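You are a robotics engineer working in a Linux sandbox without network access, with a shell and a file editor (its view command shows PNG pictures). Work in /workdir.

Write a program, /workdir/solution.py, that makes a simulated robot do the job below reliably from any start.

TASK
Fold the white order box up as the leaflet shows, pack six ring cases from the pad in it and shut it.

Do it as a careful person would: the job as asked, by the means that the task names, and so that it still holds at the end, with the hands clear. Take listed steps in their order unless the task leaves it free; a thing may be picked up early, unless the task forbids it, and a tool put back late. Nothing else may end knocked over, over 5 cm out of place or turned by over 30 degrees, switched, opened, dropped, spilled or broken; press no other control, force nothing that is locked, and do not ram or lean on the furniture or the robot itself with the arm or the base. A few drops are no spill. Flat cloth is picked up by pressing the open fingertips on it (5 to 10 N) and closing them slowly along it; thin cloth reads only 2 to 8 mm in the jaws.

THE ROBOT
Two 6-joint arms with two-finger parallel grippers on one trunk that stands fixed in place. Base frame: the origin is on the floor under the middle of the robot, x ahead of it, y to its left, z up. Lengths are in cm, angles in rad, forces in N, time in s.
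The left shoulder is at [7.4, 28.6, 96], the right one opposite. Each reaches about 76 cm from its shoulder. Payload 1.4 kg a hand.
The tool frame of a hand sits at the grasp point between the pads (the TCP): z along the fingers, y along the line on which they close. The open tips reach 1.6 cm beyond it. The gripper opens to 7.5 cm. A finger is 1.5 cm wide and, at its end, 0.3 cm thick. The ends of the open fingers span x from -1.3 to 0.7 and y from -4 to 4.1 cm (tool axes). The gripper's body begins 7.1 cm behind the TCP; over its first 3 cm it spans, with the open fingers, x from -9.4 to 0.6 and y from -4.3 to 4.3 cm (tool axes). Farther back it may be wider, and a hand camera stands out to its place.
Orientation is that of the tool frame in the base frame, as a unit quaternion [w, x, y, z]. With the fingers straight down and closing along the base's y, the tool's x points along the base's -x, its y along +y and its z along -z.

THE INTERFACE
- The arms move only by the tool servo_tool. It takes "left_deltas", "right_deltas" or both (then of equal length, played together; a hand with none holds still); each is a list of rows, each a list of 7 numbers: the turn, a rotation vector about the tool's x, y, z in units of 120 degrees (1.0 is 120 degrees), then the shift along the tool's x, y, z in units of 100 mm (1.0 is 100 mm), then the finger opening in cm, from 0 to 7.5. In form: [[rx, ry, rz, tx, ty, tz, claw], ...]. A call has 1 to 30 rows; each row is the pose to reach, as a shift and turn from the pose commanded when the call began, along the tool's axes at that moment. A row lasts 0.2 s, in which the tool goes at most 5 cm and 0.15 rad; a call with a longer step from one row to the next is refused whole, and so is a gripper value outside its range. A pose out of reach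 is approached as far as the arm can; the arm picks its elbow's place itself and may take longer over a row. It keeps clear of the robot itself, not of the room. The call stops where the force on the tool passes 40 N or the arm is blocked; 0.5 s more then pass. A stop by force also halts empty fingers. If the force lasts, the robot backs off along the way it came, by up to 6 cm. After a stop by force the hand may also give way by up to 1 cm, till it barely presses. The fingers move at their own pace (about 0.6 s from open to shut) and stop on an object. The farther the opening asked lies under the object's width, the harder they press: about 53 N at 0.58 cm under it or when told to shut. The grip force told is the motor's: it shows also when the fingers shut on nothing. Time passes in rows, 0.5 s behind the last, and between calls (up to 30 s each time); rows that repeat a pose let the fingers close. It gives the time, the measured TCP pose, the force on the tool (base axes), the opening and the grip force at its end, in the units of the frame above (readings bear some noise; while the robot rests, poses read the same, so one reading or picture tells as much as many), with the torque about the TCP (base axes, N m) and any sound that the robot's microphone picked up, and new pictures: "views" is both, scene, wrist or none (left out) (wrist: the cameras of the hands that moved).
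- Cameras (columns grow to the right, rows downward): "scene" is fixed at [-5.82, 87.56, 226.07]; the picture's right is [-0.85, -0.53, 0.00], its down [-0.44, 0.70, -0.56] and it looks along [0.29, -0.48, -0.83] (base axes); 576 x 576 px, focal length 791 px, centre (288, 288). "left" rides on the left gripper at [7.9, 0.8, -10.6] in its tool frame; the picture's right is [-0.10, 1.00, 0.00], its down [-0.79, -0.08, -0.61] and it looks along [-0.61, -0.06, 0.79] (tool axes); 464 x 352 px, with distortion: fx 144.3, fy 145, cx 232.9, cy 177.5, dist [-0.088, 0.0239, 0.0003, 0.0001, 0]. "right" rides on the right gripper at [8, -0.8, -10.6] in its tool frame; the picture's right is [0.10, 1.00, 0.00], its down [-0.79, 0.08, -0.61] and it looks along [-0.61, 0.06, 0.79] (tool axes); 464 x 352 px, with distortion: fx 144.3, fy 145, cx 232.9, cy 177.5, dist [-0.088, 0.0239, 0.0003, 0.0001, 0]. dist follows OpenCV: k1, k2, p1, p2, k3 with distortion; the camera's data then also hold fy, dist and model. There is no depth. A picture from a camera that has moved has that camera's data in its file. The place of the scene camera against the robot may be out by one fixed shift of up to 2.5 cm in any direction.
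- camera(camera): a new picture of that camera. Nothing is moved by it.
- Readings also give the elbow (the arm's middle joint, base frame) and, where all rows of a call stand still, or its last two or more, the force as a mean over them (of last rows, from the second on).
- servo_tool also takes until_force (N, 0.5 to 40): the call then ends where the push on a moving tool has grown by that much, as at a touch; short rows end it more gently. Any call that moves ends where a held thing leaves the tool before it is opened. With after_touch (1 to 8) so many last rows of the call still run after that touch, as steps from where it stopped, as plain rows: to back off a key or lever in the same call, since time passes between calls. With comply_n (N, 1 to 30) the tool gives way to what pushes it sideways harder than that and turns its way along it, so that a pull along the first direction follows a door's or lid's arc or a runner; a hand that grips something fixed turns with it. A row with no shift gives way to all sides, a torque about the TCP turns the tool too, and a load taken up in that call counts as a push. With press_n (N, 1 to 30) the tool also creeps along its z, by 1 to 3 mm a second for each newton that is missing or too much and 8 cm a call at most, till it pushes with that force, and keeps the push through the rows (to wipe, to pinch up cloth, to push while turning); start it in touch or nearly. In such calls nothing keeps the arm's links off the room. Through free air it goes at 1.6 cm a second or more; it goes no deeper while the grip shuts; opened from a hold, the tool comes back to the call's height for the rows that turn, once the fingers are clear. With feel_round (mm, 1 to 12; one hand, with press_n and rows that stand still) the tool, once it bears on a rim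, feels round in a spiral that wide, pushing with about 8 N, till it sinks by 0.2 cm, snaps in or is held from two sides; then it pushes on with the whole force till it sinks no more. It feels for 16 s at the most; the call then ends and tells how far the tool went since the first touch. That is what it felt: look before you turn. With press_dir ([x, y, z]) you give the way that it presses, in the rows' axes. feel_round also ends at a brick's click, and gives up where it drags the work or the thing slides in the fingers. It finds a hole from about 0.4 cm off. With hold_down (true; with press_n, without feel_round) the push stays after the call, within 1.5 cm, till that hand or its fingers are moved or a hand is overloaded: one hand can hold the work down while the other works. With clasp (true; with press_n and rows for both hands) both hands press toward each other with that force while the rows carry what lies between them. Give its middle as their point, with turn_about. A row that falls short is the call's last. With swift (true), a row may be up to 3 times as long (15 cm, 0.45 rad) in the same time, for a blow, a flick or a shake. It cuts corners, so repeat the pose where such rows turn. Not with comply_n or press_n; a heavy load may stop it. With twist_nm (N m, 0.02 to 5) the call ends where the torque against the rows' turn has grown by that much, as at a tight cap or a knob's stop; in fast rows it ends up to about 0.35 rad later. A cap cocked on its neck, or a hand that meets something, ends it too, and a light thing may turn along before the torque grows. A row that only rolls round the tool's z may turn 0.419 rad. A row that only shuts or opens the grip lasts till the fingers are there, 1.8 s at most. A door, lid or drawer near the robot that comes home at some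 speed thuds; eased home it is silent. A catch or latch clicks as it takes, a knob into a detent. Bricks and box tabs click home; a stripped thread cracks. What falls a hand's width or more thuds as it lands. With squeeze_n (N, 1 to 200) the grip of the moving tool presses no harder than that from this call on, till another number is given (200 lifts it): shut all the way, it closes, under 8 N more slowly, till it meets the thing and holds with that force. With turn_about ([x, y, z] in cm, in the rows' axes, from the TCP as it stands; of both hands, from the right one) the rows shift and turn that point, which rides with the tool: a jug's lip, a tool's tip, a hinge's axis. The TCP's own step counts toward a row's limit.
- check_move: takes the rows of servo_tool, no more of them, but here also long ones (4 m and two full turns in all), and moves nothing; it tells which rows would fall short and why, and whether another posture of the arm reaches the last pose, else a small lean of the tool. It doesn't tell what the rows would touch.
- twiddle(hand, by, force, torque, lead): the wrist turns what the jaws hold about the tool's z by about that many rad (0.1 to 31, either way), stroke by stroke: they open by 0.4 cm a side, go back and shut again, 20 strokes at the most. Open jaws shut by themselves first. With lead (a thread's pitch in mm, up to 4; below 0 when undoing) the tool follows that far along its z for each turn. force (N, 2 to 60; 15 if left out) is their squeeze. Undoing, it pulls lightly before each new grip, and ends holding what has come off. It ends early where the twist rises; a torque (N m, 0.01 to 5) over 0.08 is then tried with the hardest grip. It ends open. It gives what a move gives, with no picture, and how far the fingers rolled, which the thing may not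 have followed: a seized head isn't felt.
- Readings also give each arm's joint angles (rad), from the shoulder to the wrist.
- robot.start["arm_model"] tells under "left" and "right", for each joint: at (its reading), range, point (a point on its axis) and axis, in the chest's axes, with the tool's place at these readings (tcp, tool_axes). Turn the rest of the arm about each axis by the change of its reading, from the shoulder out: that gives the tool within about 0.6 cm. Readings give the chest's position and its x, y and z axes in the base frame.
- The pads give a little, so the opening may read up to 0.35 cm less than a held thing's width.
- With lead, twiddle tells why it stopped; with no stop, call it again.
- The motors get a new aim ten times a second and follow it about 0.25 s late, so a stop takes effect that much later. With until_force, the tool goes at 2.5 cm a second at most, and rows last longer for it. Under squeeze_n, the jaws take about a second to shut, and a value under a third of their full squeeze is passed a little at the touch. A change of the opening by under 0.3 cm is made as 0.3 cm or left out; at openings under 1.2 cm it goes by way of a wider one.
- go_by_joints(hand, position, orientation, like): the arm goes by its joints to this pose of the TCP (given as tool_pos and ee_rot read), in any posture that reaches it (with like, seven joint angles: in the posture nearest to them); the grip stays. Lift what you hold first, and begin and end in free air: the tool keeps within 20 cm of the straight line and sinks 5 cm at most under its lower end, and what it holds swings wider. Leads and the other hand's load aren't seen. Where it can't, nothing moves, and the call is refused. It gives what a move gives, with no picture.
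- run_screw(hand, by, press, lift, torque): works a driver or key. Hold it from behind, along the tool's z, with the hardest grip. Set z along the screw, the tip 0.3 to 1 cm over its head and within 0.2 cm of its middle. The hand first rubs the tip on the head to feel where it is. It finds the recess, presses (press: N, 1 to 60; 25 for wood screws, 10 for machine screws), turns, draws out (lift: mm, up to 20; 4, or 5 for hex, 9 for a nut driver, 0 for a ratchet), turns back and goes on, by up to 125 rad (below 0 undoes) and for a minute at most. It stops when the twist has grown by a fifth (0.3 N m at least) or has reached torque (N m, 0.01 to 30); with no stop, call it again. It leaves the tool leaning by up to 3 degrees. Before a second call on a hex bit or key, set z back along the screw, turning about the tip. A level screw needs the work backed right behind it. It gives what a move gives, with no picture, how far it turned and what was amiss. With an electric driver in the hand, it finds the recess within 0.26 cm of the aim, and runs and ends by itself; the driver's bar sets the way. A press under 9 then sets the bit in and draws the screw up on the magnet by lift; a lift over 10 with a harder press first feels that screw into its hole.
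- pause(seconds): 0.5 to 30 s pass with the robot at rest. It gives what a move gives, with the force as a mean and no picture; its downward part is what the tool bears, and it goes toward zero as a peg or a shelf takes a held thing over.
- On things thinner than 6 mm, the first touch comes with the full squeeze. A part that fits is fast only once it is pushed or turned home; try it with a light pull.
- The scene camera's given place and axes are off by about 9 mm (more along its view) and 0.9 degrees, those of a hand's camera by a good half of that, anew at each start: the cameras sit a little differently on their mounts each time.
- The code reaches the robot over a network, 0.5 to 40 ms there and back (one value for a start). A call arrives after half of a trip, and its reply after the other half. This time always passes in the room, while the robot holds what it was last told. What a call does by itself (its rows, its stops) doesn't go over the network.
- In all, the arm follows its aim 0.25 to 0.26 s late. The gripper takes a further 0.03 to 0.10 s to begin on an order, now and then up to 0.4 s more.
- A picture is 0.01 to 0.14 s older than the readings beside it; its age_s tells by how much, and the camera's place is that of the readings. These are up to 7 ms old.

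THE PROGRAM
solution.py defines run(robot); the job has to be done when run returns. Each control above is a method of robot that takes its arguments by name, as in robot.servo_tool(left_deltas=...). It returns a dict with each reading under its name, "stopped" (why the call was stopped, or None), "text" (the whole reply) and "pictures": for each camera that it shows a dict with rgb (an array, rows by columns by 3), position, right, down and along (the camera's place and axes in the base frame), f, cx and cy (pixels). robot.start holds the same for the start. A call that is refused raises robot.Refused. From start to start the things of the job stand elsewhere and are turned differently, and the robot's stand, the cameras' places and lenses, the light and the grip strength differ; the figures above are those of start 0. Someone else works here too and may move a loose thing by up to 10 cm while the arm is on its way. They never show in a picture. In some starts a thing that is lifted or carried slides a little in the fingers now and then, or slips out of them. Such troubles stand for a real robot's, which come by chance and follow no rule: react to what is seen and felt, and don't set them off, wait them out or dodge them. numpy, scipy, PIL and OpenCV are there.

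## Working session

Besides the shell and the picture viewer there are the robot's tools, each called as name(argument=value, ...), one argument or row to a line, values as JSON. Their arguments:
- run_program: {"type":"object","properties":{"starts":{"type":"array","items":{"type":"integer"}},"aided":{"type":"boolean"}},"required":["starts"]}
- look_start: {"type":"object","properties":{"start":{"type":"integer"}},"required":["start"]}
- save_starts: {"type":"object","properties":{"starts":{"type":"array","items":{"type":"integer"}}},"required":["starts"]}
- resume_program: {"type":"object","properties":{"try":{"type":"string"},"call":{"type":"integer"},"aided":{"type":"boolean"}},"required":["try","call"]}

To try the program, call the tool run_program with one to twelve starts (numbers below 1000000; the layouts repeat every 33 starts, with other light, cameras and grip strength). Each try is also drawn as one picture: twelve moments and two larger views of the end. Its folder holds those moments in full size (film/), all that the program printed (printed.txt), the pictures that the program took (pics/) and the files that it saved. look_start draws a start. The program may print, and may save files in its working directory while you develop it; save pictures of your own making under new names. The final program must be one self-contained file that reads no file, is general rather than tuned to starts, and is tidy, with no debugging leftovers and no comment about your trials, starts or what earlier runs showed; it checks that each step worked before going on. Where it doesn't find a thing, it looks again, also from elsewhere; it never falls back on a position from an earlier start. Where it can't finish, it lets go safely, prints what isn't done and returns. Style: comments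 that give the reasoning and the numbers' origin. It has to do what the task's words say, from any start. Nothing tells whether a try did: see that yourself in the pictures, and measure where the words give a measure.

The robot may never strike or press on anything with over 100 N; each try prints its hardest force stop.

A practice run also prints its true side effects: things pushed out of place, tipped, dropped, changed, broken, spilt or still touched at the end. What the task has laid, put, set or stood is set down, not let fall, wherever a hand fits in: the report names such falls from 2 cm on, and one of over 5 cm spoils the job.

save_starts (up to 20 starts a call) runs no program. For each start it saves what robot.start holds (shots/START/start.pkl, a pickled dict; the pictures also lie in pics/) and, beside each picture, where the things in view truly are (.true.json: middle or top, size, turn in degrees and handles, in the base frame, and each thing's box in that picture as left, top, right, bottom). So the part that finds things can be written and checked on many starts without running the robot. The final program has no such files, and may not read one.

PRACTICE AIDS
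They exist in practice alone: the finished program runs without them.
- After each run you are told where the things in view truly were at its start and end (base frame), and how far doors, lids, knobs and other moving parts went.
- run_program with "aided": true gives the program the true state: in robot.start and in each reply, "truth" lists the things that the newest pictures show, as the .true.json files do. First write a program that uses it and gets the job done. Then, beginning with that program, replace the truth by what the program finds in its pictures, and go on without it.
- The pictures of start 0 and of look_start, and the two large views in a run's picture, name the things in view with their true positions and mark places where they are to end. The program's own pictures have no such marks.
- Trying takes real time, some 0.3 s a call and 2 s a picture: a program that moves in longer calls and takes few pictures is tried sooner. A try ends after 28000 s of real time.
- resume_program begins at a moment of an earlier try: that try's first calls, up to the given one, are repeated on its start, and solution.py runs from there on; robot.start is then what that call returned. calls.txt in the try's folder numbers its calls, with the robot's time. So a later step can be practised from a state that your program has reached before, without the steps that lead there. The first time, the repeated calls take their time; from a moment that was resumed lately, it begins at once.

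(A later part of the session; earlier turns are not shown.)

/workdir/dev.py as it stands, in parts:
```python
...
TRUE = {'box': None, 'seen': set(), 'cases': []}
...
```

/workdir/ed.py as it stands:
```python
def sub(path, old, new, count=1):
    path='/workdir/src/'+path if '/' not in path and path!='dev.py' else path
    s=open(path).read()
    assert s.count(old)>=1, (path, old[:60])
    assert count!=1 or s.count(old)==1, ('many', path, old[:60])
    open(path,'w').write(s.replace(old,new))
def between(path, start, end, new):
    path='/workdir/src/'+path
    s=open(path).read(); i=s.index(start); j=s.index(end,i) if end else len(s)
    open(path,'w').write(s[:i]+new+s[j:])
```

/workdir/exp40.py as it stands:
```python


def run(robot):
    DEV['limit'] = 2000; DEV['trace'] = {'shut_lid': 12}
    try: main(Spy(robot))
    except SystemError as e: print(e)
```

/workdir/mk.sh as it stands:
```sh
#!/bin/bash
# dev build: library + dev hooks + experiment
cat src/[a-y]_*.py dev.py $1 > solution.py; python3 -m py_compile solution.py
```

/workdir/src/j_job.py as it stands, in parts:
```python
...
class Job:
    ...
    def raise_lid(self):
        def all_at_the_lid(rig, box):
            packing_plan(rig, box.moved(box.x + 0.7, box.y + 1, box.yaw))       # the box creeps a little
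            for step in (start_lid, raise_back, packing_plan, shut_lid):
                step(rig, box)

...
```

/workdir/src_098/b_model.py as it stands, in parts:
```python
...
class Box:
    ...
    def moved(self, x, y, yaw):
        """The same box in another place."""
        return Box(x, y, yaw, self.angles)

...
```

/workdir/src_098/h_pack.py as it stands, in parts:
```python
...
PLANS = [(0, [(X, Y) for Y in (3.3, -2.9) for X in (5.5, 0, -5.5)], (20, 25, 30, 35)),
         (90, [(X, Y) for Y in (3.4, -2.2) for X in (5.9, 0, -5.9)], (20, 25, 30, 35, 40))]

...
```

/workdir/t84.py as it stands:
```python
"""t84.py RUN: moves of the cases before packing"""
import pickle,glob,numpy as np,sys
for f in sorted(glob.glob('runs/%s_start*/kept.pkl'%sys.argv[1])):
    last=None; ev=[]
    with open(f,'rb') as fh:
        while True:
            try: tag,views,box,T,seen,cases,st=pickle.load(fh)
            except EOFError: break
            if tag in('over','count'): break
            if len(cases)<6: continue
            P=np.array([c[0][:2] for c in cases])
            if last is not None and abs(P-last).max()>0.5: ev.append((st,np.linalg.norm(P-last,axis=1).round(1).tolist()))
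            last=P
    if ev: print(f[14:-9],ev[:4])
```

```bash
cd /workdir && python3 - <<'E'
from ed import *
sub('h_pack.py',"(90, [(X, Y) for Y in (3.4, -2.2) for X in (5.9, 0, -5.9)], (20, 25, 30, 35, 40))]","(90, [(X, Y) for Y in (2.7, -2.7) for X in (5.4, -0.25, -5.9)], (20, 25, 30, 35, 40, 44))]")
sub('j_job.py',"box.moved(box.x + 0.7, box.y + 1, box.yaw))       #","box.moved(box.x + 0.5, box.y + 0.7, box.yaw))     #")
E
./mk.sh exp40.py && export OMP_NUM_THREADS=1 OPENBLAS_NUM_THREADS=1 && (timeout 570 python3 mock2.py 29 32 15 27 1 2 4 5 7 8 9 12 13 16 > tmp/m1.txt 2>&1 & timeout 570 python3 mock2.py 18 19 20 21 22 23 24 25 26 28 30 31 > tmp/m2.txt 2>&1; wait; cat tmp/m1.txt tmp/m2.txt); grep cannot tmp/mock/{0,29,14,10}.txt | cut -c1-100
```

```text
29 e 35 cpu 35 t 805 checks 257 cannot 3 44 28 16|44 28 16|43 27 0|43 17 0|44 15 -8|40 17 -16|40 14 0
32 e 25 cpu 22 t 733 checks 157 cannot 1 41 28 0|41 28 0|41 27 8|40 17 -8|40 15 0
15 e 30 cpu 23 t 724 checks 146 cannot 1 41 25 -8|41 25 -8|41 26 8|40 13 -8
27 e 35 cpu 58 t 794 checks 331 cannot 3 43 21 -32|43 21 -32|43 20 8|43 11 0|43 11 -16|43 11 0|40 11 -16|43 8 0
1 e 20 cpu 25 t 718 checks 152 cannot 1 41 23 0|41 23 0|41 23 16|40 11 -8
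2 e 30 cpu 19 t 688 checks 134 cannot 0 41 20 8|41 20 8|40 11 -8
4 e 30 cpu 18 t 687 checks 139 cannot 0 41 17 8|41 17 8|40 11 -8|41 4 0
5 e 25 cpu 21 t 713 checks 150 cannot 1 41 23 0|41 23 0|41 22 8|40 11 -8
7 e 25 cpu 19 t 696 checks 148 cannot 1 41 14 0|40 11 -8|41 4 0
8 e 20 cpu 19 t 702 checks 144 cannot 0 41 14 0|41 14 0|40 11 -8|41 4 0
9 e 25 cpu 19 t 693 checks 144 cannot 0 41 14 0|41 14 0|40 11 -8|41 4 0
12 e 30 cpu 17 t 692 checks 139 cannot 0 41 14 8|41 14 8|40 11 -8|41 4 0
13 e 30 cpu 18 t 693 checks 139 cannot 0 41 14 8|41 14 8|40 11 -8|41 4 0
16 e 30 cpu 18 t 689 checks 139 cannot 0 41 16 8|41 16 8|40 11 -8|41 4 0
18 e 30 cpu 18 t 690 checks 143 cannot 0 41 14 8|41 14 8|40 11 -8|41 4 0
19 e 20 cpu 22 t 719 checks 157 cannot 1 41 21 0|41 21 0|44 21 0|40 11 -8
20 e 30 cpu 18 t 689 checks 134 cannot 0 41 22 8|41 22 8|40 11 -8
21 e 30 cpu 17 t 688 checks 143 cannot 0 41 14 8|41 14 8|40 11 -8|41 4 0
22 e 20 cpu 18 t 697 checks 141 cannot 0 41 19 0|41 19 0|40 11 -8|41 6 0
23 e 25 cpu 17 t 690 checks 144 cannot 0 41 14 0|41 14 0|40 11 -8|41 4 0
24 e 20 cpu 21 t 708 checks 148 cannot 1 41 21 0|41 21 0|41 20 8|40 11 -8
25 e 25 cpu 19 t 691 checks 144 cannot 0 41 14 0|41 14 0|40 11 -8|41 4 0
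26 e 25 cpu 18 t 689 checks 144 cannot 0 41 14 0|41 14 0|40 11 -8|41 4 0
28 e 30 cpu 17 t 689 checks 139 cannot 0 41 14 8|41 14 8|40 11 -8|41 4 0
30 e 30 cpu 17 t 690 checks 143 cannot 0 41 14 8|41 14 8|40 11 -8|41 4 0
31 e 25 cpu 17 t 693 checks 139 cannot 0 41 17 0|41 17 0|40 11 -8|41 5 0
tmp/mock/0.txt:  cannot lift the inner wall is out of reach #131/192swould fall short
tmp/mock/0.txt:  cannot roll_onto the left lid wing is out of reach #131/192swould fall short
tmp/mock/0.txt:  cannot roll_onto the right lid wing is out of reach #131/192swould fall short
tmp/mock/29.txt:  cannot fold_ears the right front ear is out of reach None
tmp/mock/29.txt:  cannot lock_front the front wall is out of reach #186/314swould fall short
tmp/mock/29.txt:  cannot roll_onto the left lid wing is out of reach #221/369swould fall short
tmp/mock/14.txt:  cannot fold_ears the right front ear is out of reach #97/147swould fall short
tmp/mock/14.txt:  cannot lock_front the front wall is out of reach #97/147swould fall short
tmp/mock/10.txt:  cannot fold_ears the right front ear is out of reach #217/346swould fall short
tmp/mock/10.txt:  cannot roll_onto the left lid wing is out of reach #198/329swould fall short
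tmp/mock/10.txt:  cannot roll_onto the right lid wing is out of reach #198/329swould fall short
```

```bash
cd /workdir
./mk.sh exp40.py
```

```text
(no output)
```

run_program(
  starts=[66,67,69,77,80,87,91,95,98,109,113,116],
  aided=true,
)

```text
start 66: the program ran to its end; ended at 1266 s after 911 calls; force stops 3, the hardest at 40 N; side effects: none; picture: runs/098_start66/film.png
truly, at the start (base frame, cm): white order box middle [51.7, 14.9, 75.1], turned 22.0 degrees; ring case middle [52.5, -34.9, 76.9], turned 126.0 degrees; white order box inside top [51.6, 15.0, 75.3], turned 22.0 degrees; ring case middle [59.0, -29.5, 76.9], turned 134.0 degrees; ring case middle [65.6, -24.1, 76.9], turned 132.0 degrees; ring case middle [60.5, -17.9, 76.9], turned 125.0 degrees; ring case middle [47.4, -28.7, 76.9], turned 133.0 degrees; ring case middle [54.0, -23.3, 76.9], turned 130.0 degrees; white order box left side middle [40.0, 10.2, 75.1], turned to 0.0 degrees (shut 90.0, open 0.0); white order box left front ear middle [44.0, 0.2, 75.1], turned to -0.0 degrees (shut 90.0, open 0.0); white order box left back ear middle [36.0, 20.0, 75.1], turned to 0.0 degrees (shut 90.0, open 0.0); pink mould half middle [47.5, -45.0, 75.8], turned -84.0 degrees; white order box front wall middle [55.6, 5.0, 75.1], turned to -0.0 degrees (shut 90.0, open 0.0); white order box left lid wing middle [33.1, 30.1, 75.1], turned to 0.0 degrees (shut 90.0, open 0.0); white order box wall top middle [56.7, 2.4, 75.1], turned to 0.0 degrees (shut 90.0, open 0.0); pad middle [56.5, -26.4, 75.3], turned 129.0 degrees
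truly, at the end (base frame, cm): white order box middle [41.4, 5.0, 75.1], turned -2.0 degrees; ring case middle [47.9, 7.9, 76.6], turned 89.0 degrees; white order box inside top [41.4, 5.1, 75.3], turned -2.0 degrees; ring case middle [42.0, 8.1, 76.6], turned 90.0 degrees; ring case middle [36.8, 8.2, 76.6], turned 90.0 degrees; ring case middle [47.4, 1.7, 76.6], turned 89.0 degrees; ring case middle [41.7, 1.8, 76.6], turned 88.0 degrees; ring case middle [35.9, 2.1, 76.6], turned 91.0 degrees; pink mould half middle [47.5, -45.0, 75.8], turned -84.0 degrees; white order box left back ear middle [34.3, 13.1, 77.6], turned to 89.7 degrees (shut 90.0, open 0.0); white order box back wall middle [41.8, 13.2, 77.6], turned to 88.3 degrees (shut 90.0, open 0.0); pad middle [56.5, -26.4, 75.3], turned 129.0 degrees; white order box right back ear middle [49.2, 12.5, 77.6], turned to 89.5 degrees (shut 90.0, open 0.0); yellow mould half middle [60.5, -45.0, 75.8], turned -95.0 degrees; white order box left lid wing middle [31.8, 5.8, 77.8], turned to 89.7 degrees (shut 90.0, open 0.0); white order box left side middle [31.3, 5.4, 77.6], turned to 89.6 degrees (shut 90.0, open 0.0)
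truly, parts that move: white order box left side turns from 90 (shut) to 0 (open) degrees: 0 at the start, 0 to 140.7 on the way, 89.6 at the end; white order box left front ear turns from 90 (shut) to 0 (open) degrees: -0 at the start, -12.7 to 158.7 on the way, 89.6 at the end; white order box left back ear turns from 90 (shut) to 0 (open) degrees: 0 at the start, -12.7 to 172 on the way, 89.7 at the end; white order box front wall turns from 90 (shut) to 0 (open) degrees: -0 at the start, -0.8 to 90.6 on the way, 89.5 at the end; white order box left lid wing turns from 90 (shut) to 0 (open) degrees: 0 at the start, 0 to 154.9 on the way, 89.7 at the end; white order box wall top turns from 90 (shut) to 0 (open) degrees: 0 at the start, -0.5 to 80.8 on the way, 78.3 at the end; white order box lid flap turns from 90 (shut) to 0 (open) degrees: 0 at the start, 0 to 128.9 on the way, 85.7 at the end; white order box lid turns from 90 (shut) to 0 (open) degrees: -0 at the start, -1 to 94.2 on the way, 94.2 at the end

start 67: the program ran to its end; ended at 1181 s after 799 calls; force stops 3, the hardest at 40 N; side effects: none; picture: runs/098_start67/film.png
truly, at the start (base frame, cm): white order box middle [43.7, 18.3, 75.1], turned -11.0 degrees; ring case middle [41.9, -8.9, 76.9], turned -24.0 degrees; white order box inside top [43.7, 18.5, 75.3], turned -11.0 degrees; ring case middle [30.9, -12.7, 76.9], turned -23.0 degrees; ring case middle [26.9, -20.2, 76.9], turned -25.0 degrees; ring case middle [34.0, -23.9, 76.9], turned -32.0 degrees; ring case middle [37.9, -16.4, 76.9], turned -27.0 degrees; ring case middle [34.8, -5.2, 76.9], turned -31.0 degrees; pad middle [34.4, -14.6, 75.3], turned -28.0 degrees; white order box left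 front ear middle [29.3, 10.2, 75.1], turned to -0.0 degrees (shut 90.0, open 0.0); white order box left side middle [31.3, 20.7, 75.1], turned to 0.0 degrees (shut 90.0, open 0.0); white order box front wall middle [41.7, 7.9, 75.1], turned to -0.0 degrees (shut 90.0, open 0.0); white order box wall top middle [41.2, 5.1, 75.1], turned to 0.0 degrees (shut 90.0, open 0.0); white order box inner wall middle [40.6, 2.5, 75.1], turned to 0.0 degrees (shut 90.0, open 0.0); pink mould half middle [32.5, -35.0, 75.8], turned -84.0 degrees; white order box left back ear middle [33.4, 31.1, 75.1], turned to 0.0 degrees (shut 90.0, open 0.0)
truly, at the end (base frame, cm): white order box middle [39.8, 11.2, 75.1], turned 0.0 degrees; ring case middle [45.3, 13.3, 76.6], turned -1.0 degrees; white order box inside top [39.8, 11.4, 75.3], turned 0.0 degrees; ring case middle [39.9, 13.5, 76.6], turned 0.0 degrees; ring case middle [34.2, 13.5, 76.6], turned 90.0 degrees; ring case middle [45.4, 8.2, 76.6], turned 89.0 degrees; ring case middle [39.7, 8.1, 76.6], turned 0.0 degrees; ring case middle [34.3, 8.5, 76.6], turned 89.0 degrees; pink mould half middle [32.5, -35.0, 75.8], turned -84.0 degrees; mould clamp middle [40.5, -50.0, 78.8], turned -90.0 degrees; yellow mould half middle [45.5, -35.0, 75.8], turned -95.0 degrees; white order box left back ear middle [32.4, 19.0, 77.6], turned to 91.6 degrees (shut 90.0, open 0.0); white order box back wall middle [39.8, 19.5, 77.6], turned to 87.8 degrees (shut 90.0, open 0.0); white order box right back ear middle [47.2, 19.0, 77.6], turned to 91.4 degrees (shut 90.0, open 0.0); locating pin middle [28.0, -63.5, 76.6], turned -90.0 degrees; white order box lid middle [39.8, 11.9, 79.8], turned to 93.8 degrees (shut 90.0, open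 0.0)
truly, parts that move: white order box left front ear turns from 90 (shut) to 0 (open) degrees: -0 at the start, -32.8 to 167.4 on the way, 89.6 at the end; white order box left side turns from 90 (shut) to 0 (open) degrees: 0 at the start, -0.2 to 150 on the way, 89.7 at the end; white order box front wall turns from 90 (shut) to 0 (open) degrees: -0 at the start, -0.8 to 90.6 on the way, 89.5 at the end; white order box wall top turns from 90 (shut) to 0 (open) degrees: 0 at the start, -0.4 to 82 on the way, 80.7 at the end; white order box inner wall turns from 90 (shut) to 0 (open) degrees: 0 at the start, 0 to 127 on the way, 98.4 at the end; white order box left back ear turns from 90 (shut) to 0 (open) degrees: 0 at the start, -33.2 to 172 on the way, 91.6 at the end; white order box left lid wing turns from 90 (shut) to 0 (open) degrees: 0 at the start, 0 to 162.9 on the way, 90.7 at the end; white order box lid turns from 90 (shut) to 0 (open) degrees: -0 at the start, -0.4 to 93.8 on the way, 93.8 at the end

start 69: the program ran to its end; ended at 1143 s after 795 calls; force stops 2, the hardest at 40 N; side effects: none; picture: runs/098_start69/film.png
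truly, at the start (base frame, cm): white order box middle [53.7, 19.2, 75.1], turned 19.0 degrees; ring case middle [55.8, -10.2, 76.9], turned 117.0 degrees; white order box inside top [53.7, 19.4, 75.3], turned 19.0 degrees; ring case middle [48.5, -14.6, 76.9], turned 122.0 degrees; ring case middle [45.4, -25.8, 76.9], turned 118.0 degrees; ring case middle [59.9, -17.0, 76.9], turned 124.0 degrees; ring case middle [41.2, -19.0, 76.9], turned 125.0 degrees; ring case middle [52.6, -21.4, 76.9], turned 126.0 degrees; pad middle [50.6, -18.0, 75.3], turned 121.0 degrees; pink mould half middle [42.5, -40.0, 75.8], turned -84.0 degrees; white order box left side middle [41.8, 15.1, 75.1], turned to 0.0 degrees (shut 90.0, open 0.0); white order box left front ear middle [45.3, 5.0, 75.1], turned to -0.0 degrees (shut 90.0, open 0.0); white order box left back ear middle [38.4, 25.1, 75.1], turned to 0.0 degrees (shut 90.0, open 0.0); yellow mould half middle [55.5, -40.0, 75.8], turned -95.0 degrees; white order box left lid wing middle [35.9, 35.4, 75.1], turned to 0.0 degrees (shut 90.0, open 0.0); white order box inner wall middle [58.9, 3.9, 75.1], turned to 0.0 degrees (shut 90.0, open 0.0)
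truly, at the end (base frame, cm): white order box middle [38.9, 5.2, 75.1], turned -1.0 degrees; ring case middle [44.4, 8.2, 76.6], turned 88.0 degrees; white order box inside top [38.9, 5.4, 75.3], turned -1.0 degrees; ring case middle [39.1, 8.2, 76.6], turned 89.0 degrees; ring case middle [33.6, 8.5, 76.6], turned 89.0 degrees; ring case middle [44.4, 2.0, 76.6], turned 89.0 degrees; ring case middle [38.9, 2.2, 76.6], turned 88.0 degrees; ring case middle [33.4, 2.3, 76.6], turned 89.0 degrees; pink mould half middle [42.5, -40.0, 75.8], turned -84.0 degrees; white order box left back ear middle [31.6, 13.2, 77.6], turned to 89.4 degrees (shut 90.0, open 0.0); yellow mould half middle [55.5, -40.0, 75.8], turned -95.0 degrees; white order box back wall middle [39.0, 13.4, 77.6], turned to 87.6 degrees (shut 90.0, open 0.0); mould clamp middle [50.5, -55.0, 78.8], turned -90.0 degrees; white order box right back ear middle [46.4, 12.9, 77.6], turned to 89.4 degrees (shut 90.0, open 0.0); pad middle [50.6, -18.0, 75.3], turned 121.0 degrees; locating pin middle [38.0, -68.5, 76.6], turned -90.0 degrees
truly, parts that move: white order box left side turns from 90 (shut) to 0 (open) degrees: 0 at the start, 0 to 146.8 on the way, 89.6 at the end; white order box left front ear turns from 90 (shut) to 0 (open) degrees: -0 at the start, -23.5 to 151.3 on the way, 89.6 at the end; white order box left back ear turns from 90 (shut) to 0 (open) degrees: 0 at the start, -23.8 to 172 on the way, 89.4 at the end; white order box left lid wing turns from 90 (shut) to 0 (open) degrees: 0 at the start, 0 to 146.8 on the way, 87.9 at the end; white order box inner wall turns from 90 (shut) to 0 (open) degrees: 0 at the start, 0 to 128.6 on the way, 99.2 at the end; white order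 box lid flap turns from 90 (shut) to 0 (open) degrees: 0 at the start, 0 to 128.4 on the way, 84.9 at the end; white order box lid turns from 90 (shut) to 0 (open) degrees: -0 at the start, -0.8 to 94.8 on the way, 94.8 at the end; white order box back wall turns from 90 (shut) to 0 (open) degrees: -0 at the start, -0.9 to 90.7 on the way, 87.6 at the end

start 77: the program ran to its end; ended at 1117 s after 775 calls; force stops 0; side effects: none; picture: runs/098_start77/film.png
truly, at the start (base frame, cm): white order box middle [46.7, 11.7, 75.1], turned 11.0 degrees; ring case middle [47.0, -24.7, 76.9], turned -17.0 degrees; white order box inside top [46.6, 11.8, 75.3], turned 11.0 degrees; ring case middle [44.4, -32.8, 76.9], turned -22.0 degrees; ring case middle [49.6, -16.6, 76.9], turned -14.0 degrees; ring case middle [42.0, -14.2, 76.9], turned -21.0 degrees; ring case middle [36.8, -30.4, 76.9], turned -15.0 degrees; ring case middle [39.4, -22.3, 76.9], turned -13.0 degrees; white order box left side middle [34.3, 9.2, 75.1], turned to 0.0 degrees (shut 90.0, open 0.0); white order box left front ear middle [36.4, -1.3, 75.1], turned to -0.0 degrees (shut 90.0, open 0.0); pad middle [43.2, -23.5, 75.3], turned -18.0 degrees; white order box left back ear middle [32.2, 19.6, 75.1], turned to 0.0 degrees (shut 90.0, open 0.0); pink mould half middle [42.5, -45.0, 75.8], turned -84.0 degrees; white order box front wall middle [48.7, 1.3, 75.1], turned to -0.0 degrees (shut 90.0, open 0.0); white order box wall top middle [49.3, -1.5, 75.1], turned to 0.0 degrees (shut 90.0, open 0.0); white order box inner wall middle [49.8, -4.2, 75.1], turned to 0.0 degrees (shut 90.0, open 0.0)
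truly, at the end (base frame, cm): white order box middle [38.7, 5.3, 75.1], turned 0.0 degrees; ring case middle [44.2, 8.1, 76.6], turned -1.0 degrees; white order box inside top [38.7, 5.5, 75.3], turned 0.0 degrees; ring case middle [38.6, 8.0, 76.6], turned -1.0 degrees; ring case middle [33.3, 8.1, 76.6], turned 0.0 degrees; ring case middle [44.0, 2.0, 76.6], turned 0.0 degrees; ring case middle [38.7, 2.1, 76.6], turned 0.0 degrees; ring case middle [32.9, 1.9, 76.6], turned 1.0 degrees; pink mould half middle [42.5, -45.0, 75.8], turned -84.0 degrees; pad middle [43.2, -23.5, 75.3], turned -18.0 degrees; white order box left back ear middle [31.3, 13.2, 77.6], turned to 89.4 degrees (shut 90.0, open 0.0); white order box back wall middle [38.7, 13.6, 77.6], turned to 87.6 degrees (shut 90.0, open 0.0); yellow mould half middle [55.5, -45.0, 75.8], turned -95.0 degrees; white order box right back ear middle [46.1, 13.2, 77.6], turned to 89.4 degrees (shut 90.0, open 0.0); mould clamp middle [50.5, -60.0, 78.8], turned -90.0 degrees; perforated flask middle [55.5, 62.0, 82.5], turned -90.0 degrees
truly, parts that move: white order box left side turns from 90 (shut) to 0 (open) degrees: 0 at the start, 0 to 145.8 on the way, 89.7 at the end; white order box left front ear turns from 90 (shut) to 0 (open) degrees: -0 at the start, -21.8 to 163.9 on the way, 89.6 at the end; white order box left back ear turns from 90 (shut) to 0 (open) degrees: 0 at the start, -22.1 to 172 on the way, 89.4 at the end; white order box front wall turns from 90 (shut) to 0 (open) degrees: -0 at the start, -0.5 to 90.6 on the way, 89.5 at the end; white order box wall top turns from 90 (shut) to 0 (open) degrees: 0 at the start, -0.6 to 80.7 on the way, 78.5 at the end; white order box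 inner wall turns from 90 (shut) to 0 (open) degrees: 0 at the start, 0 to 124.3 on the way, 100.5 at the end; white order box left lid wing turns from 90 (shut) to 0 (open) degrees: 0 at the start, 0 to 151 on the way, 87.9 at the end; white order box lid flap turns from 90 (shut) to 0 (open) degrees: 0 at the start, 0 to 129.1 on the way, 84.9 at the end

start 80: the program ran to its end; ended at 1012 s after 734 calls; force stops 1, the hardest at 40 N; side effects: none; picture: runs/098_start80/film.png
truly, at the start (base frame, cm): white order box middle [47.5, 34.2, 75.1], turned -14.0 degrees; ring case middle [53.7, -14.9, 76.9], turned 54.0 degrees; white order box inside top [47.6, 34.4, 75.3], turned -14.0 degrees; ring case middle [52.1, -3.3, 76.9], turned 52.0 degrees; ring case middle [40.4, -4.2, 76.9], turned 48.0 degrees; ring case middle [58.7, -8.6, 76.9], turned 47.0 degrees; ring case middle [47.0, -9.5, 76.9], turned 56.0 degrees; ring case middle [45.5, 2.0, 76.9], turned 55.0 degrees; white order box left front ear middle [32.7, 26.9, 75.1], turned to -0.0 degrees (shut 90.0, open 0.0); white order box inner wall middle [43.6, 18.6, 75.1], turned to -0.0 degrees (shut 90.0, open 0.0); white order box wall top middle [44.3, 21.2, 75.1], turned to -0.0 degrees (shut 90.0, open 0.0); pink mould half middle [42.5, -35.0, 75.8], turned -84.0 degrees; white order box front wall middle [44.9, 23.9, 75.1], turned to -0.0 degrees (shut 90.0, open 0.0); white order box left side middle [35.3, 37.3, 75.1], turned to 0.0 degrees (shut 90.0, open 0.0); mould clamp middle [50.5, -50.0, 78.8], turned -90.0 degrees; spacer middle [42.2, -64.5, 76.7], turned -90.0 degrees
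truly, at the end (base frame, cm): white order box middle [41.3, 16.4, 75.1], turned -6.0 degrees; ring case middle [46.9, 17.2, 76.6], turned 82.0 degrees; white order box inside top [41.3, 16.5, 75.3], turned -6.0 degrees; ring case middle [41.3, 19.4, 76.6], turned 84.0 degrees; ring case middle [35.4, 18.9, 76.6], turned 84.0 degrees; ring case middle [46.3, 12.6, 76.6], turned 84.0 degrees; ring case middle [40.5, 13.2, 76.6], turned 85.0 degrees; ring case middle [34.8, 14.1, 76.6], turned 85.0 degrees; white order box left lid wing middle [33.3, 34.5, 84.5], turned to 89.6 degrees (shut 90.0, open 0.0); white order box lid flap middle [43.6, 39.8, 89.4], turned to 70.8 degrees (shut 90.0, open 0.0); white order box lid middle [43.1, 34.4, 82.8], turned to 0.1 degrees (shut 90.0, open 0.0); pink mould half middle [42.5, -35.0, 75.8], turned -84.0 degrees; white order box left back ear middle [34.6, 24.6, 77.6], turned to 94.9 degrees (shut 90.0, open 0.0); white order box right lid wing middle [52.6, 32.5, 84.5], turned to 89.7 degrees (shut 90.0, open 0.0); white order box back wall middle [42.3, 26.4, 76.7], turned to 37.5 degrees (shut 90.0, open 0.0); white order box left side middle [31.1, 17.4, 77.6], turned to 89.0 degrees (shut 90.0, open 0.0)
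truly, parts that move: white order box left front ear turns from 90 (shut) to 0 (open) degrees: -0 at the start, -21.4 to 166.8 on the way, 89.6 at the end; white order box inner wall turns from 90 (shut) to 0 (open) degrees: -0 at the start, -0 to 124.3 on the way, 97.9 at the end; white order box wall top turns from 90 (shut) to 0 (open) degrees: -0 at the start, -0.6 to 82.6 on the way, 81.1 at the end; white order box front wall turns from 90 (shut) to 0 (open) degrees: -0 at the start, -1 to 90.7 on the way, 89.5 at the end; white order box left side turns from 90 (shut) to 0 (open) degrees: 0 at the start, 0 to 145.8 on the way, 89 at the end; white order box left back ear turns from 90 (shut) to 0 (open) degrees: 0 at the start, -21.7 to 172 on the way, 94.9 at the end; white order box back wall turns from 90 (shut) to 0 (open) degrees: -0 at the start, -0.7 to 90.7 on the way, 37.5 at the end; white order box left lid wing turns from 90 (shut) to 0 (open) degrees: 0 at the start, 0 to 154.4 on the way, 89.6 at the end
Setback in shutting the lid: the lid is out of reach.
Setback in shutting the lid: the lid is out of reach.
Setback in shutting the lid: the lid is out of reach.
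Not done: shutting the lid.

start 87: the program ran to its end; ended at 2002 s after 1317 calls; force stops 0; side effects: order box is still touched; picture: runs/098_start87/film.png
truly, at the start (base frame, cm): white order box middle [45.3, 12.1, 75.1], turned 25.0 degrees; ring case middle [46.0, -19.0, 76.9], turned -90.0 degrees; white order box inside top [45.2, 12.3, 75.3], turned 25.0 degrees; ring case middle [54.5, -19.5, 76.9], turned -88.0 degrees; ring case middle [62.9, -20.0, 76.9], turned -96.0 degrees; ring case middle [62.5, -28.0, 76.9], turned -89.0 degrees; ring case middle [54.0, -27.5, 76.9], turned -92.0 degrees; ring case middle [45.5, -27.0, 76.9], turned -97.0 degrees; white order box left side middle [33.9, 6.8, 75.1], turned to 0.0 degrees (shut 90.0, open 0.0); white order box left back ear middle [29.4, 16.4, 75.1], turned to 0.0 degrees (shut 90.0, open 0.0); pink mould half middle [42.5, -40.0, 75.8], turned -84.0 degrees; white order box left front ear middle [38.4, -2.9, 75.1], turned to -0.0 degrees (shut 90.0, open 0.0); white order box left lid wing middle [25.9, 26.3, 75.1], turned to 0.0 degrees (shut 90.0, open 0.0); white order box back wall middle [40.8, 21.8, 75.1], turned to -0.0 degrees (shut 90.0, open 0.0); spacer middle [42.2, -69.5, 76.7], turned -90.0 degrees; mould clamp middle [50.5, -55.0, 78.8], turned -90.0 degrees
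truly, at the end (base frame, cm): white order box middle [40.5, 13.5, 75.1], turned -1.0 degrees; ring case middle [46.0, -19.0, 76.9], turned -90.0 degrees; white order box inside top [40.5, 13.7, 75.3], turned -1.0 degrees; ring case middle [54.5, -19.5, 76.9], turned -88.0 degrees; ring case middle [62.9, -20.0, 76.9], turned -96.0 degrees; ring case middle [62.5, -28.0, 76.9], turned -89.0 degrees; ring case middle [54.0, -27.5, 76.9], turned -92.0 degrees; ring case middle [45.5, -27.0, 76.9], turned -97.0 degrees; white order box back wall middle [40.7, 24.1, 75.1], turned to 0.1 degrees (shut 90.0, open 0.0); white order box left back ear middle [33.0, 21.2, 77.9], turned to 95.6 degrees (shut 90.0, open 0.0); white order box right back ear middle [48.2, 20.9, 77.8], turned to 94.8 degrees (shut 90.0, open 0.0); white order box left side middle [30.1, 13.7, 77.6], turned to 83.8 degrees (shut 90.0, open 0.0); white order box right front ear middle [47.7, 5.5, 77.8], turned to 88.9 degrees (shut 90.0, open 0.0); white order box left front ear middle [32.9, 5.8, 77.9], turned to 90.0 degrees (shut 90.0, open 0.0); white order box front wall middle [40.3, 2.9, 75.8], turned to 14.3 degrees (shut 90.0, open 0.0); white order box right side middle [50.8, 13.3, 77.6], turned to 86.5 degrees (shut 90.0, open 0.0)
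truly, parts that move: white order box left side turns from 90 (shut) to 0 (open) degrees: 0 at the start, 0 to 143.4 on the way, 83.8 at the end; white order box left back ear turns from 90 (shut) to 0 (open) degrees: 0 at the start, -15.2 to 172 on the way, 95.6 at the end; white order box left front ear turns from 90 (shut) to 0 (open) degrees: -0 at the start, -15 to 163.7 on the way, 90 at the end; white order box left lid wing turns from 90 (shut) to 0 (open) degrees: 0 at the start, 0 to 0.1 on the way, 0.1 at the end; white order box back wall turns from 90 (shut) to 0 (open) degrees: -0 at the start, -0.4 to 0.5 on the way, 0.1 at the end; white order box lid flap turns from 90 (shut) to 0 (open) degrees: 0 at the start, 0 to 0 on the way, 0 at the end; white order box lid turns from 90 (shut) to 0 (open) degrees: -0 at the start, -0.6 to 0.1 on the way, -0.1 at the end; white order box right lid wing turns from 90 (shut) to 0 (open) degrees: 0 at the start, 0 to 0.5 on the way, 0.3 at the end
Setback in locking the front wall: the front wall does not lock.
Setback in locking the front wall: the front wall does not lock.
dev time limit

start 91: the program ran to its end; ended at 1315 s after 885 calls; force stops 1, the hardest at 40 N; side effects: none; picture: runs/098_start91/film.png
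truly, at the start (base frame, cm): white order box middle [41.2, 8.0, 75.1], turned 13.0 degrees; ring case middle [37.8, -25.2, 76.9], turned 84.0 degrees; white order box inside top [41.2, 8.1, 75.3], turned 13.0 degrees; ring case middle [38.2, -17.3, 76.9], turned 91.0 degrees; ring case middle [54.8, -26.0, 76.9], turned 90.0 degrees; ring case middle [46.7, -17.6, 76.9], turned 88.0 degrees; ring case middle [46.3, -25.6, 76.9], turned 92.0 degrees; ring case middle [55.2, -18.0, 76.9], turned 83.0 degrees; white order box left side middle [28.9, 5.2, 75.1], turned to -0.0 degrees (shut 90.0, open 0.0); white order box left back ear middle [26.6, 15.5, 75.1], turned to 0.0 degrees (shut 90.0, open 0.0); white order box left front ear middle [31.3, -5.3, 75.1], turned to -0.0 degrees (shut 90.0, open 0.0); pad middle [46.5, -21.6, 75.3], turned 87.0 degrees; white order box back wall middle [38.9, 18.3, 75.1], turned to -0.0 degrees (shut 90.0, open 0.0); white order box front wall middle [43.6, -2.4, 75.1], turned to -0.0 degrees (shut 90.0, open 0.0); pink mould half middle [37.5, -45.0, 75.8], turned -84.0 degrees; white order box wall top middle [44.2, -5.1, 75.1], turned to 0.0 degrees (shut 90.0, open 0.0)
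truly, at the end (base frame, cm): white order box middle [39.0, 5.3, 75.1], turned 1.0 degrees; ring case middle [44.2, 8.5, 76.6], turned 91.0 degrees; white order box inside top [39.0, 5.4, 75.3], turned 1.0 degrees; ring case middle [38.8, 8.5, 76.6], turned 90.0 degrees; ring case middle [33.5, 8.4, 76.6], turned 91.0 degrees; ring case middle [44.5, 2.3, 76.6], turned 90.0 degrees; ring case middle [38.9, 2.5, 76.6], turned 91.0 degrees; ring case middle [33.2, 2.3, 76.6], turned 91.0 degrees; pink mould half middle [37.5, -45.0, 75.8], turned -84.0 degrees; yellow mould half middle [50.5, -45.0, 75.8], turned -95.0 degrees; pad middle [46.5, -21.6, 75.3], turned 87.0 degrees; white order box left back ear middle [31.5, 13.0, 77.6], turned to 89.4 degrees (shut 90.0, open 0.0); white order box back wall middle [38.9, 13.5, 77.6], turned to 87.6 degrees (shut 90.0, open 0.0); mould clamp middle [45.5, -60.0, 78.8], turned -90.0 degrees; perforated flask middle [50.5, 62.0, 82.5], turned -90.0 degrees; white order box right back ear middle [46.3, 13.2, 77.6], turned to 89.5 degrees (shut 90.0, open 0.0)
truly, parts that move: white order box left side turns from 90 (shut) to 0 (open) degrees: -0 at the start, -0 to 146 on the way, 89.7 at the end; white order box left back ear turns from 90 (shut) to 0 (open) degrees: 0 at the start, -22.1 to 172 on the way, 89.4 at the end; white order box left front ear turns from 90 (shut) to 0 (open) degrees: -0 at the start, -21.8 to 161.7 on the way, 89.6 at the end; white order box back wall turns from 90 (shut) to 0 (open) degrees: -0 at the start, -1.1 to 90.7 on the way, 87.6 at the end; white order box front wall turns from 90 (shut) to 0 (open) degrees: -0 at the start, -1.4 to 90.6 on the way, 89.5 at the end; white order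 box wall top turns from 90 (shut) to 0 (open) degrees: 0 at the start, -0.4 to 84.1 on the way, 82.8 at the end; white order box inner wall turns from 90 (shut) to 0 (open) degrees: 0 at the start, 0 to 122.7 on the way, 96.3 at the end; white order box lid flap turns from 90 (shut) to 0 (open) degrees: 0 at the start, 0 to 128.6 on the way, 84.9 at the end

start 95: the program ran to its end; ended at 1481 s after 969 calls; force stops 0; side effects: none; picture: runs/098_start95/film.png
truly, at the start (base frame, cm): white order box middle [50.3, 25.1, 75.1], turned 16.0 degrees; ring case middle [44.7, -7.8, 76.9], turned 62.0 degrees; white order box inside top [50.2, 25.2, 75.3], turned 16.0 degrees; ring case middle [55.8, -4.1, 76.9], turned 66.0 degrees; ring case middle [63.5, -7.6, 76.9], turned 61.0 degrees; ring case middle [60.2, -14.9, 76.9], turned 68.0 degrees; ring case middle [48.1, -0.5, 76.9], turned 69.0 degrees; ring case middle [52.5, -11.3, 76.9], turned 70.0 degrees; white order box left front ear middle [41.1, 11.3, 75.1], turned to -0.0 degrees (shut 90.0, open 0.0); white order box left side middle [38.1, 21.6, 75.1], turned to 0.0 degrees (shut 90.0, open 0.0); white order box left back ear middle [35.3, 31.8, 75.1], turned to 0.0 degrees (shut 90.0, open 0.0); white order box front wall middle [53.2, 14.8, 75.1], turned to -0.0 degrees (shut 90.0, open 0.0); white order box wall top middle [53.9, 12.1, 75.1], turned to 0.0 degrees (shut 90.0, open 0.0); pad middle [54.1, -7.7, 75.3], turned 65.0 degrees; pink mould half middle [47.5, -30.0, 75.8], turned -84.0 degrees; white order box inner wall middle [54.7, 9.5, 75.1], turned to 0.0 degrees (shut 90.0, open 0.0)
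truly, at the end (base frame, cm): white order box middle [41.2, 13.4, 75.1], turned -2.0 degrees; ring case middle [46.9, 14.8, 76.6], turned 178.0 degrees; white order box inside top [41.2, 13.6, 75.3], turned -2.0 degrees; ring case middle [41.3, 15.3, 76.6], turned 178.0 degrees; ring case middle [35.7, 15.5, 76.6], turned 178.0 degrees; ring case middle [46.7, 9.9, 76.6], turned 178.0 degrees; ring case middle [41.1, 10.4, 76.6], turned 178.0 degrees; ring case middle [35.5, 10.0, 76.6], turned 178.0 degrees; white order box left back ear middle [34.0, 21.4, 77.6], turned to 92.1 degrees (shut 90.0, open 0.0); white order box back wall middle [41.4, 21.7, 77.6], turned to 87.9 degrees (shut 90.0, open 0.0); pink mould half middle [47.5, -30.0, 75.8], turned -84.0 degrees; white order box left lid wing middle [31.5, 14.2, 77.8], turned to 90.4 degrees (shut 90.0, open 0.0); white order box lid middle [41.2, 14.1, 79.7], turned to 94.4 degrees (shut 90.0, open 0.0); white order box left side middle [31.0, 13.7, 77.6], turned to 89.7 degrees (shut 90.0, open 0.0); white order box right back ear middle [48.8, 20.9, 77.6], turned to 92.4 degrees (shut 90.0, open 0.0); mould clamp middle [55.5, -45.0, 78.8], turned -90.0 degrees
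truly, parts that move: white order box left front ear turns from 90 (shut) to 0 (open) degrees: -0 at the start, -15.6 to 172 on the way, 89.6 at the end; white order box left side turns from 90 (shut) to 0 (open) degrees: 0 at the start, 0 to 143.4 on the way, 89.7 at the end; white order box left back ear turns from 90 (shut) to 0 (open) degrees: 0 at the start, -16 to 172 on the way, 92.1 at the end; white order box front wall turns from 90 (shut) to 0 (open) degrees: -0 at the start, -0.6 to 90.6 on the way, 89.5 at the end; white order box wall top turns from 90 (shut) to 0 (open) degrees: 0 at the start, -0.4 to 81.2 on the way, 79.3 at the end; white order box inner wall turns from 90 (shut) to 0 (open) degrees: 0 at the start, -0.1 to 126.9 on the way, 99.7 at the end; white order box left lid wing turns from 90 (shut) to 0 (open) degrees: 0 at the start, 0 to 157.8 on the way, 90.4 at the end; white order box lid turns from 90 (shut) to 0 (open) degrees: -0 at the start, -0.6 to 94.4 on the way, 94.4 at the end

start 98: the program ran to its end; ended at 1717 s after 1329 calls; force stops 0; side effects: none; picture: runs/098_start98/film.png
truly, at the start (base frame, cm): white order box middle [39.9, 22.5, 75.1], turned 18.0 degrees; ring case middle [42.0, -10.2, 76.9], turned 117.0 degrees; white order box inside top [39.8, 22.7, 75.3], turned 18.0 degrees; ring case middle [49.9, -6.9, 76.9], turned 115.0 degrees; ring case middle [31.1, -6.0, 76.9], turned 116.0 degrees; ring case middle [39.0, -2.8, 76.9], turned 113.0 degrees; ring case middle [34.2, -13.4, 76.9], turned 109.0 degrees; ring case middle [46.8, 0.5, 76.9], turned 108.0 degrees; white order box left front ear middle [31.1, 8.5, 75.1], turned to -0.0 degrees (shut 90.0, open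 0.0); white order box left side middle [27.9, 18.7, 75.1], turned to 0.0 degrees (shut 90.0, open 0.0); white order box front wall middle [43.1, 12.4, 75.1], turned to -0.0 degrees (shut 90.0, open 0.0); white order box wall top middle [44.0, 9.8, 75.1], turned to 0.0 degrees (shut 90.0, open 0.0); white order box inner wall middle [44.8, 7.1, 75.1], turned to 0.0 degrees (shut 90.0, open 0.0); white order box left back ear middle [24.7, 28.8, 75.1], turned to 0.0 degrees (shut 90.0, open 0.0); pad middle [40.5, -6.5, 75.3], turned 112.0 degrees; white order box back wall middle [36.7, 32.7, 75.1], turned to -0.0 degrees (shut 90.0, open 0.0)
truly, at the end (base frame, cm): white order box middle [41.1, 14.8, 75.1], turned 1.0 degrees; ring case middle [41.9, -11.9, 76.9], turned 111.0 degrees; white order box inside top [41.1, 15.0, 75.3], turned 1.0 degrees; ring case middle [50.1, -9.2, 76.9], turned 110.0 degrees; ring case middle [31.6, -6.7, 76.9], turned 108.0 degrees; ring case middle [39.7, -4.2, 76.9], turned 107.0 degrees; ring case middle [33.7, -14.4, 76.9], turned 102.0 degrees; ring case middle [47.7, -1.6, 76.9], turned 103.0 degrees; white order box left lid wing middle [31.2, 35.8, 77.0], turned to 89.3 degrees (shut 90.0, open 0.0); white order box lid flap middle [40.8, 43.8, 77.1], turned to 70.8 degrees (shut 90.0, open 0.0); pink mould half middle [37.5, -30.0, 75.8], turned -84.0 degrees; white order box lid middle [40.9, 35.5, 75.2], turned to -0.0 degrees (shut 90.0, open 0.0); white order box left back ear middle [33.6, 22.4, 77.6], turned to 94.2 degrees (shut 90.0, open 0.0); mould clamp middle [45.5, -45.0, 78.8], turned -90.0 degrees; white order box back wall middle [41.0, 25.4, 75.2], turned to 0.0 degrees (shut 90.0, open 0.0); white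 order box right lid wing middle [50.7, 36.0, 77.0], turned to 87.5 degrees (shut 90.0, open 0.0)
truly, parts that move: white order box left front ear turns from 90 (shut) to 0 (open) degrees: -0 at the start, -12.6 to 170.6 on the way, 89.6 at the end; white order box left side turns from 90 (shut) to 0 (open) degrees: 0 at the start, 0 to 142.2 on the way, 90.2 at the end; white order box front wall turns from 90 (shut) to 0 (open) degrees: -0 at the start, -1.2 to 90.8 on the way, 89.6 at the end; white order box wall top turns from 90 (shut) to 0 (open) degrees: 0 at the start, -0.4 to 80.2 on the way, 78 at the end; white order box inner wall turns from 90 (shut) to 0 (open) degrees: 0 at the start, 0 to 130.7 on the way, 101 at the end; white order box left back ear turns from 90 (shut) to 0 (open) degrees: 0 at the start, -12.9 to 172 on the way, 94.2 at the end; white order box back wall turns from 90 (shut) to 0 (open) degrees: -0 at the start, -1.1 to 0.3 on the way, 0 at the end; white order box lid turns from 90 (shut) to 0 (open) degrees: -0 at the start, -0.4 to 0.6 on the way, -0 at the end
Setback in raising the back wall: the box could not be put in a place to work at.
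Setback in raising the back wall: the box could not be put in a place to work at.
Setback in raising the back wall: the box could not be put in a place to work at.
Not done: raising the back wall, packing, shutting the lid.

start 109: the program ran to its end; ended at 1522 s after 1046 calls; force stops 0; side effects: none; picture: runs/098_start109/film.png
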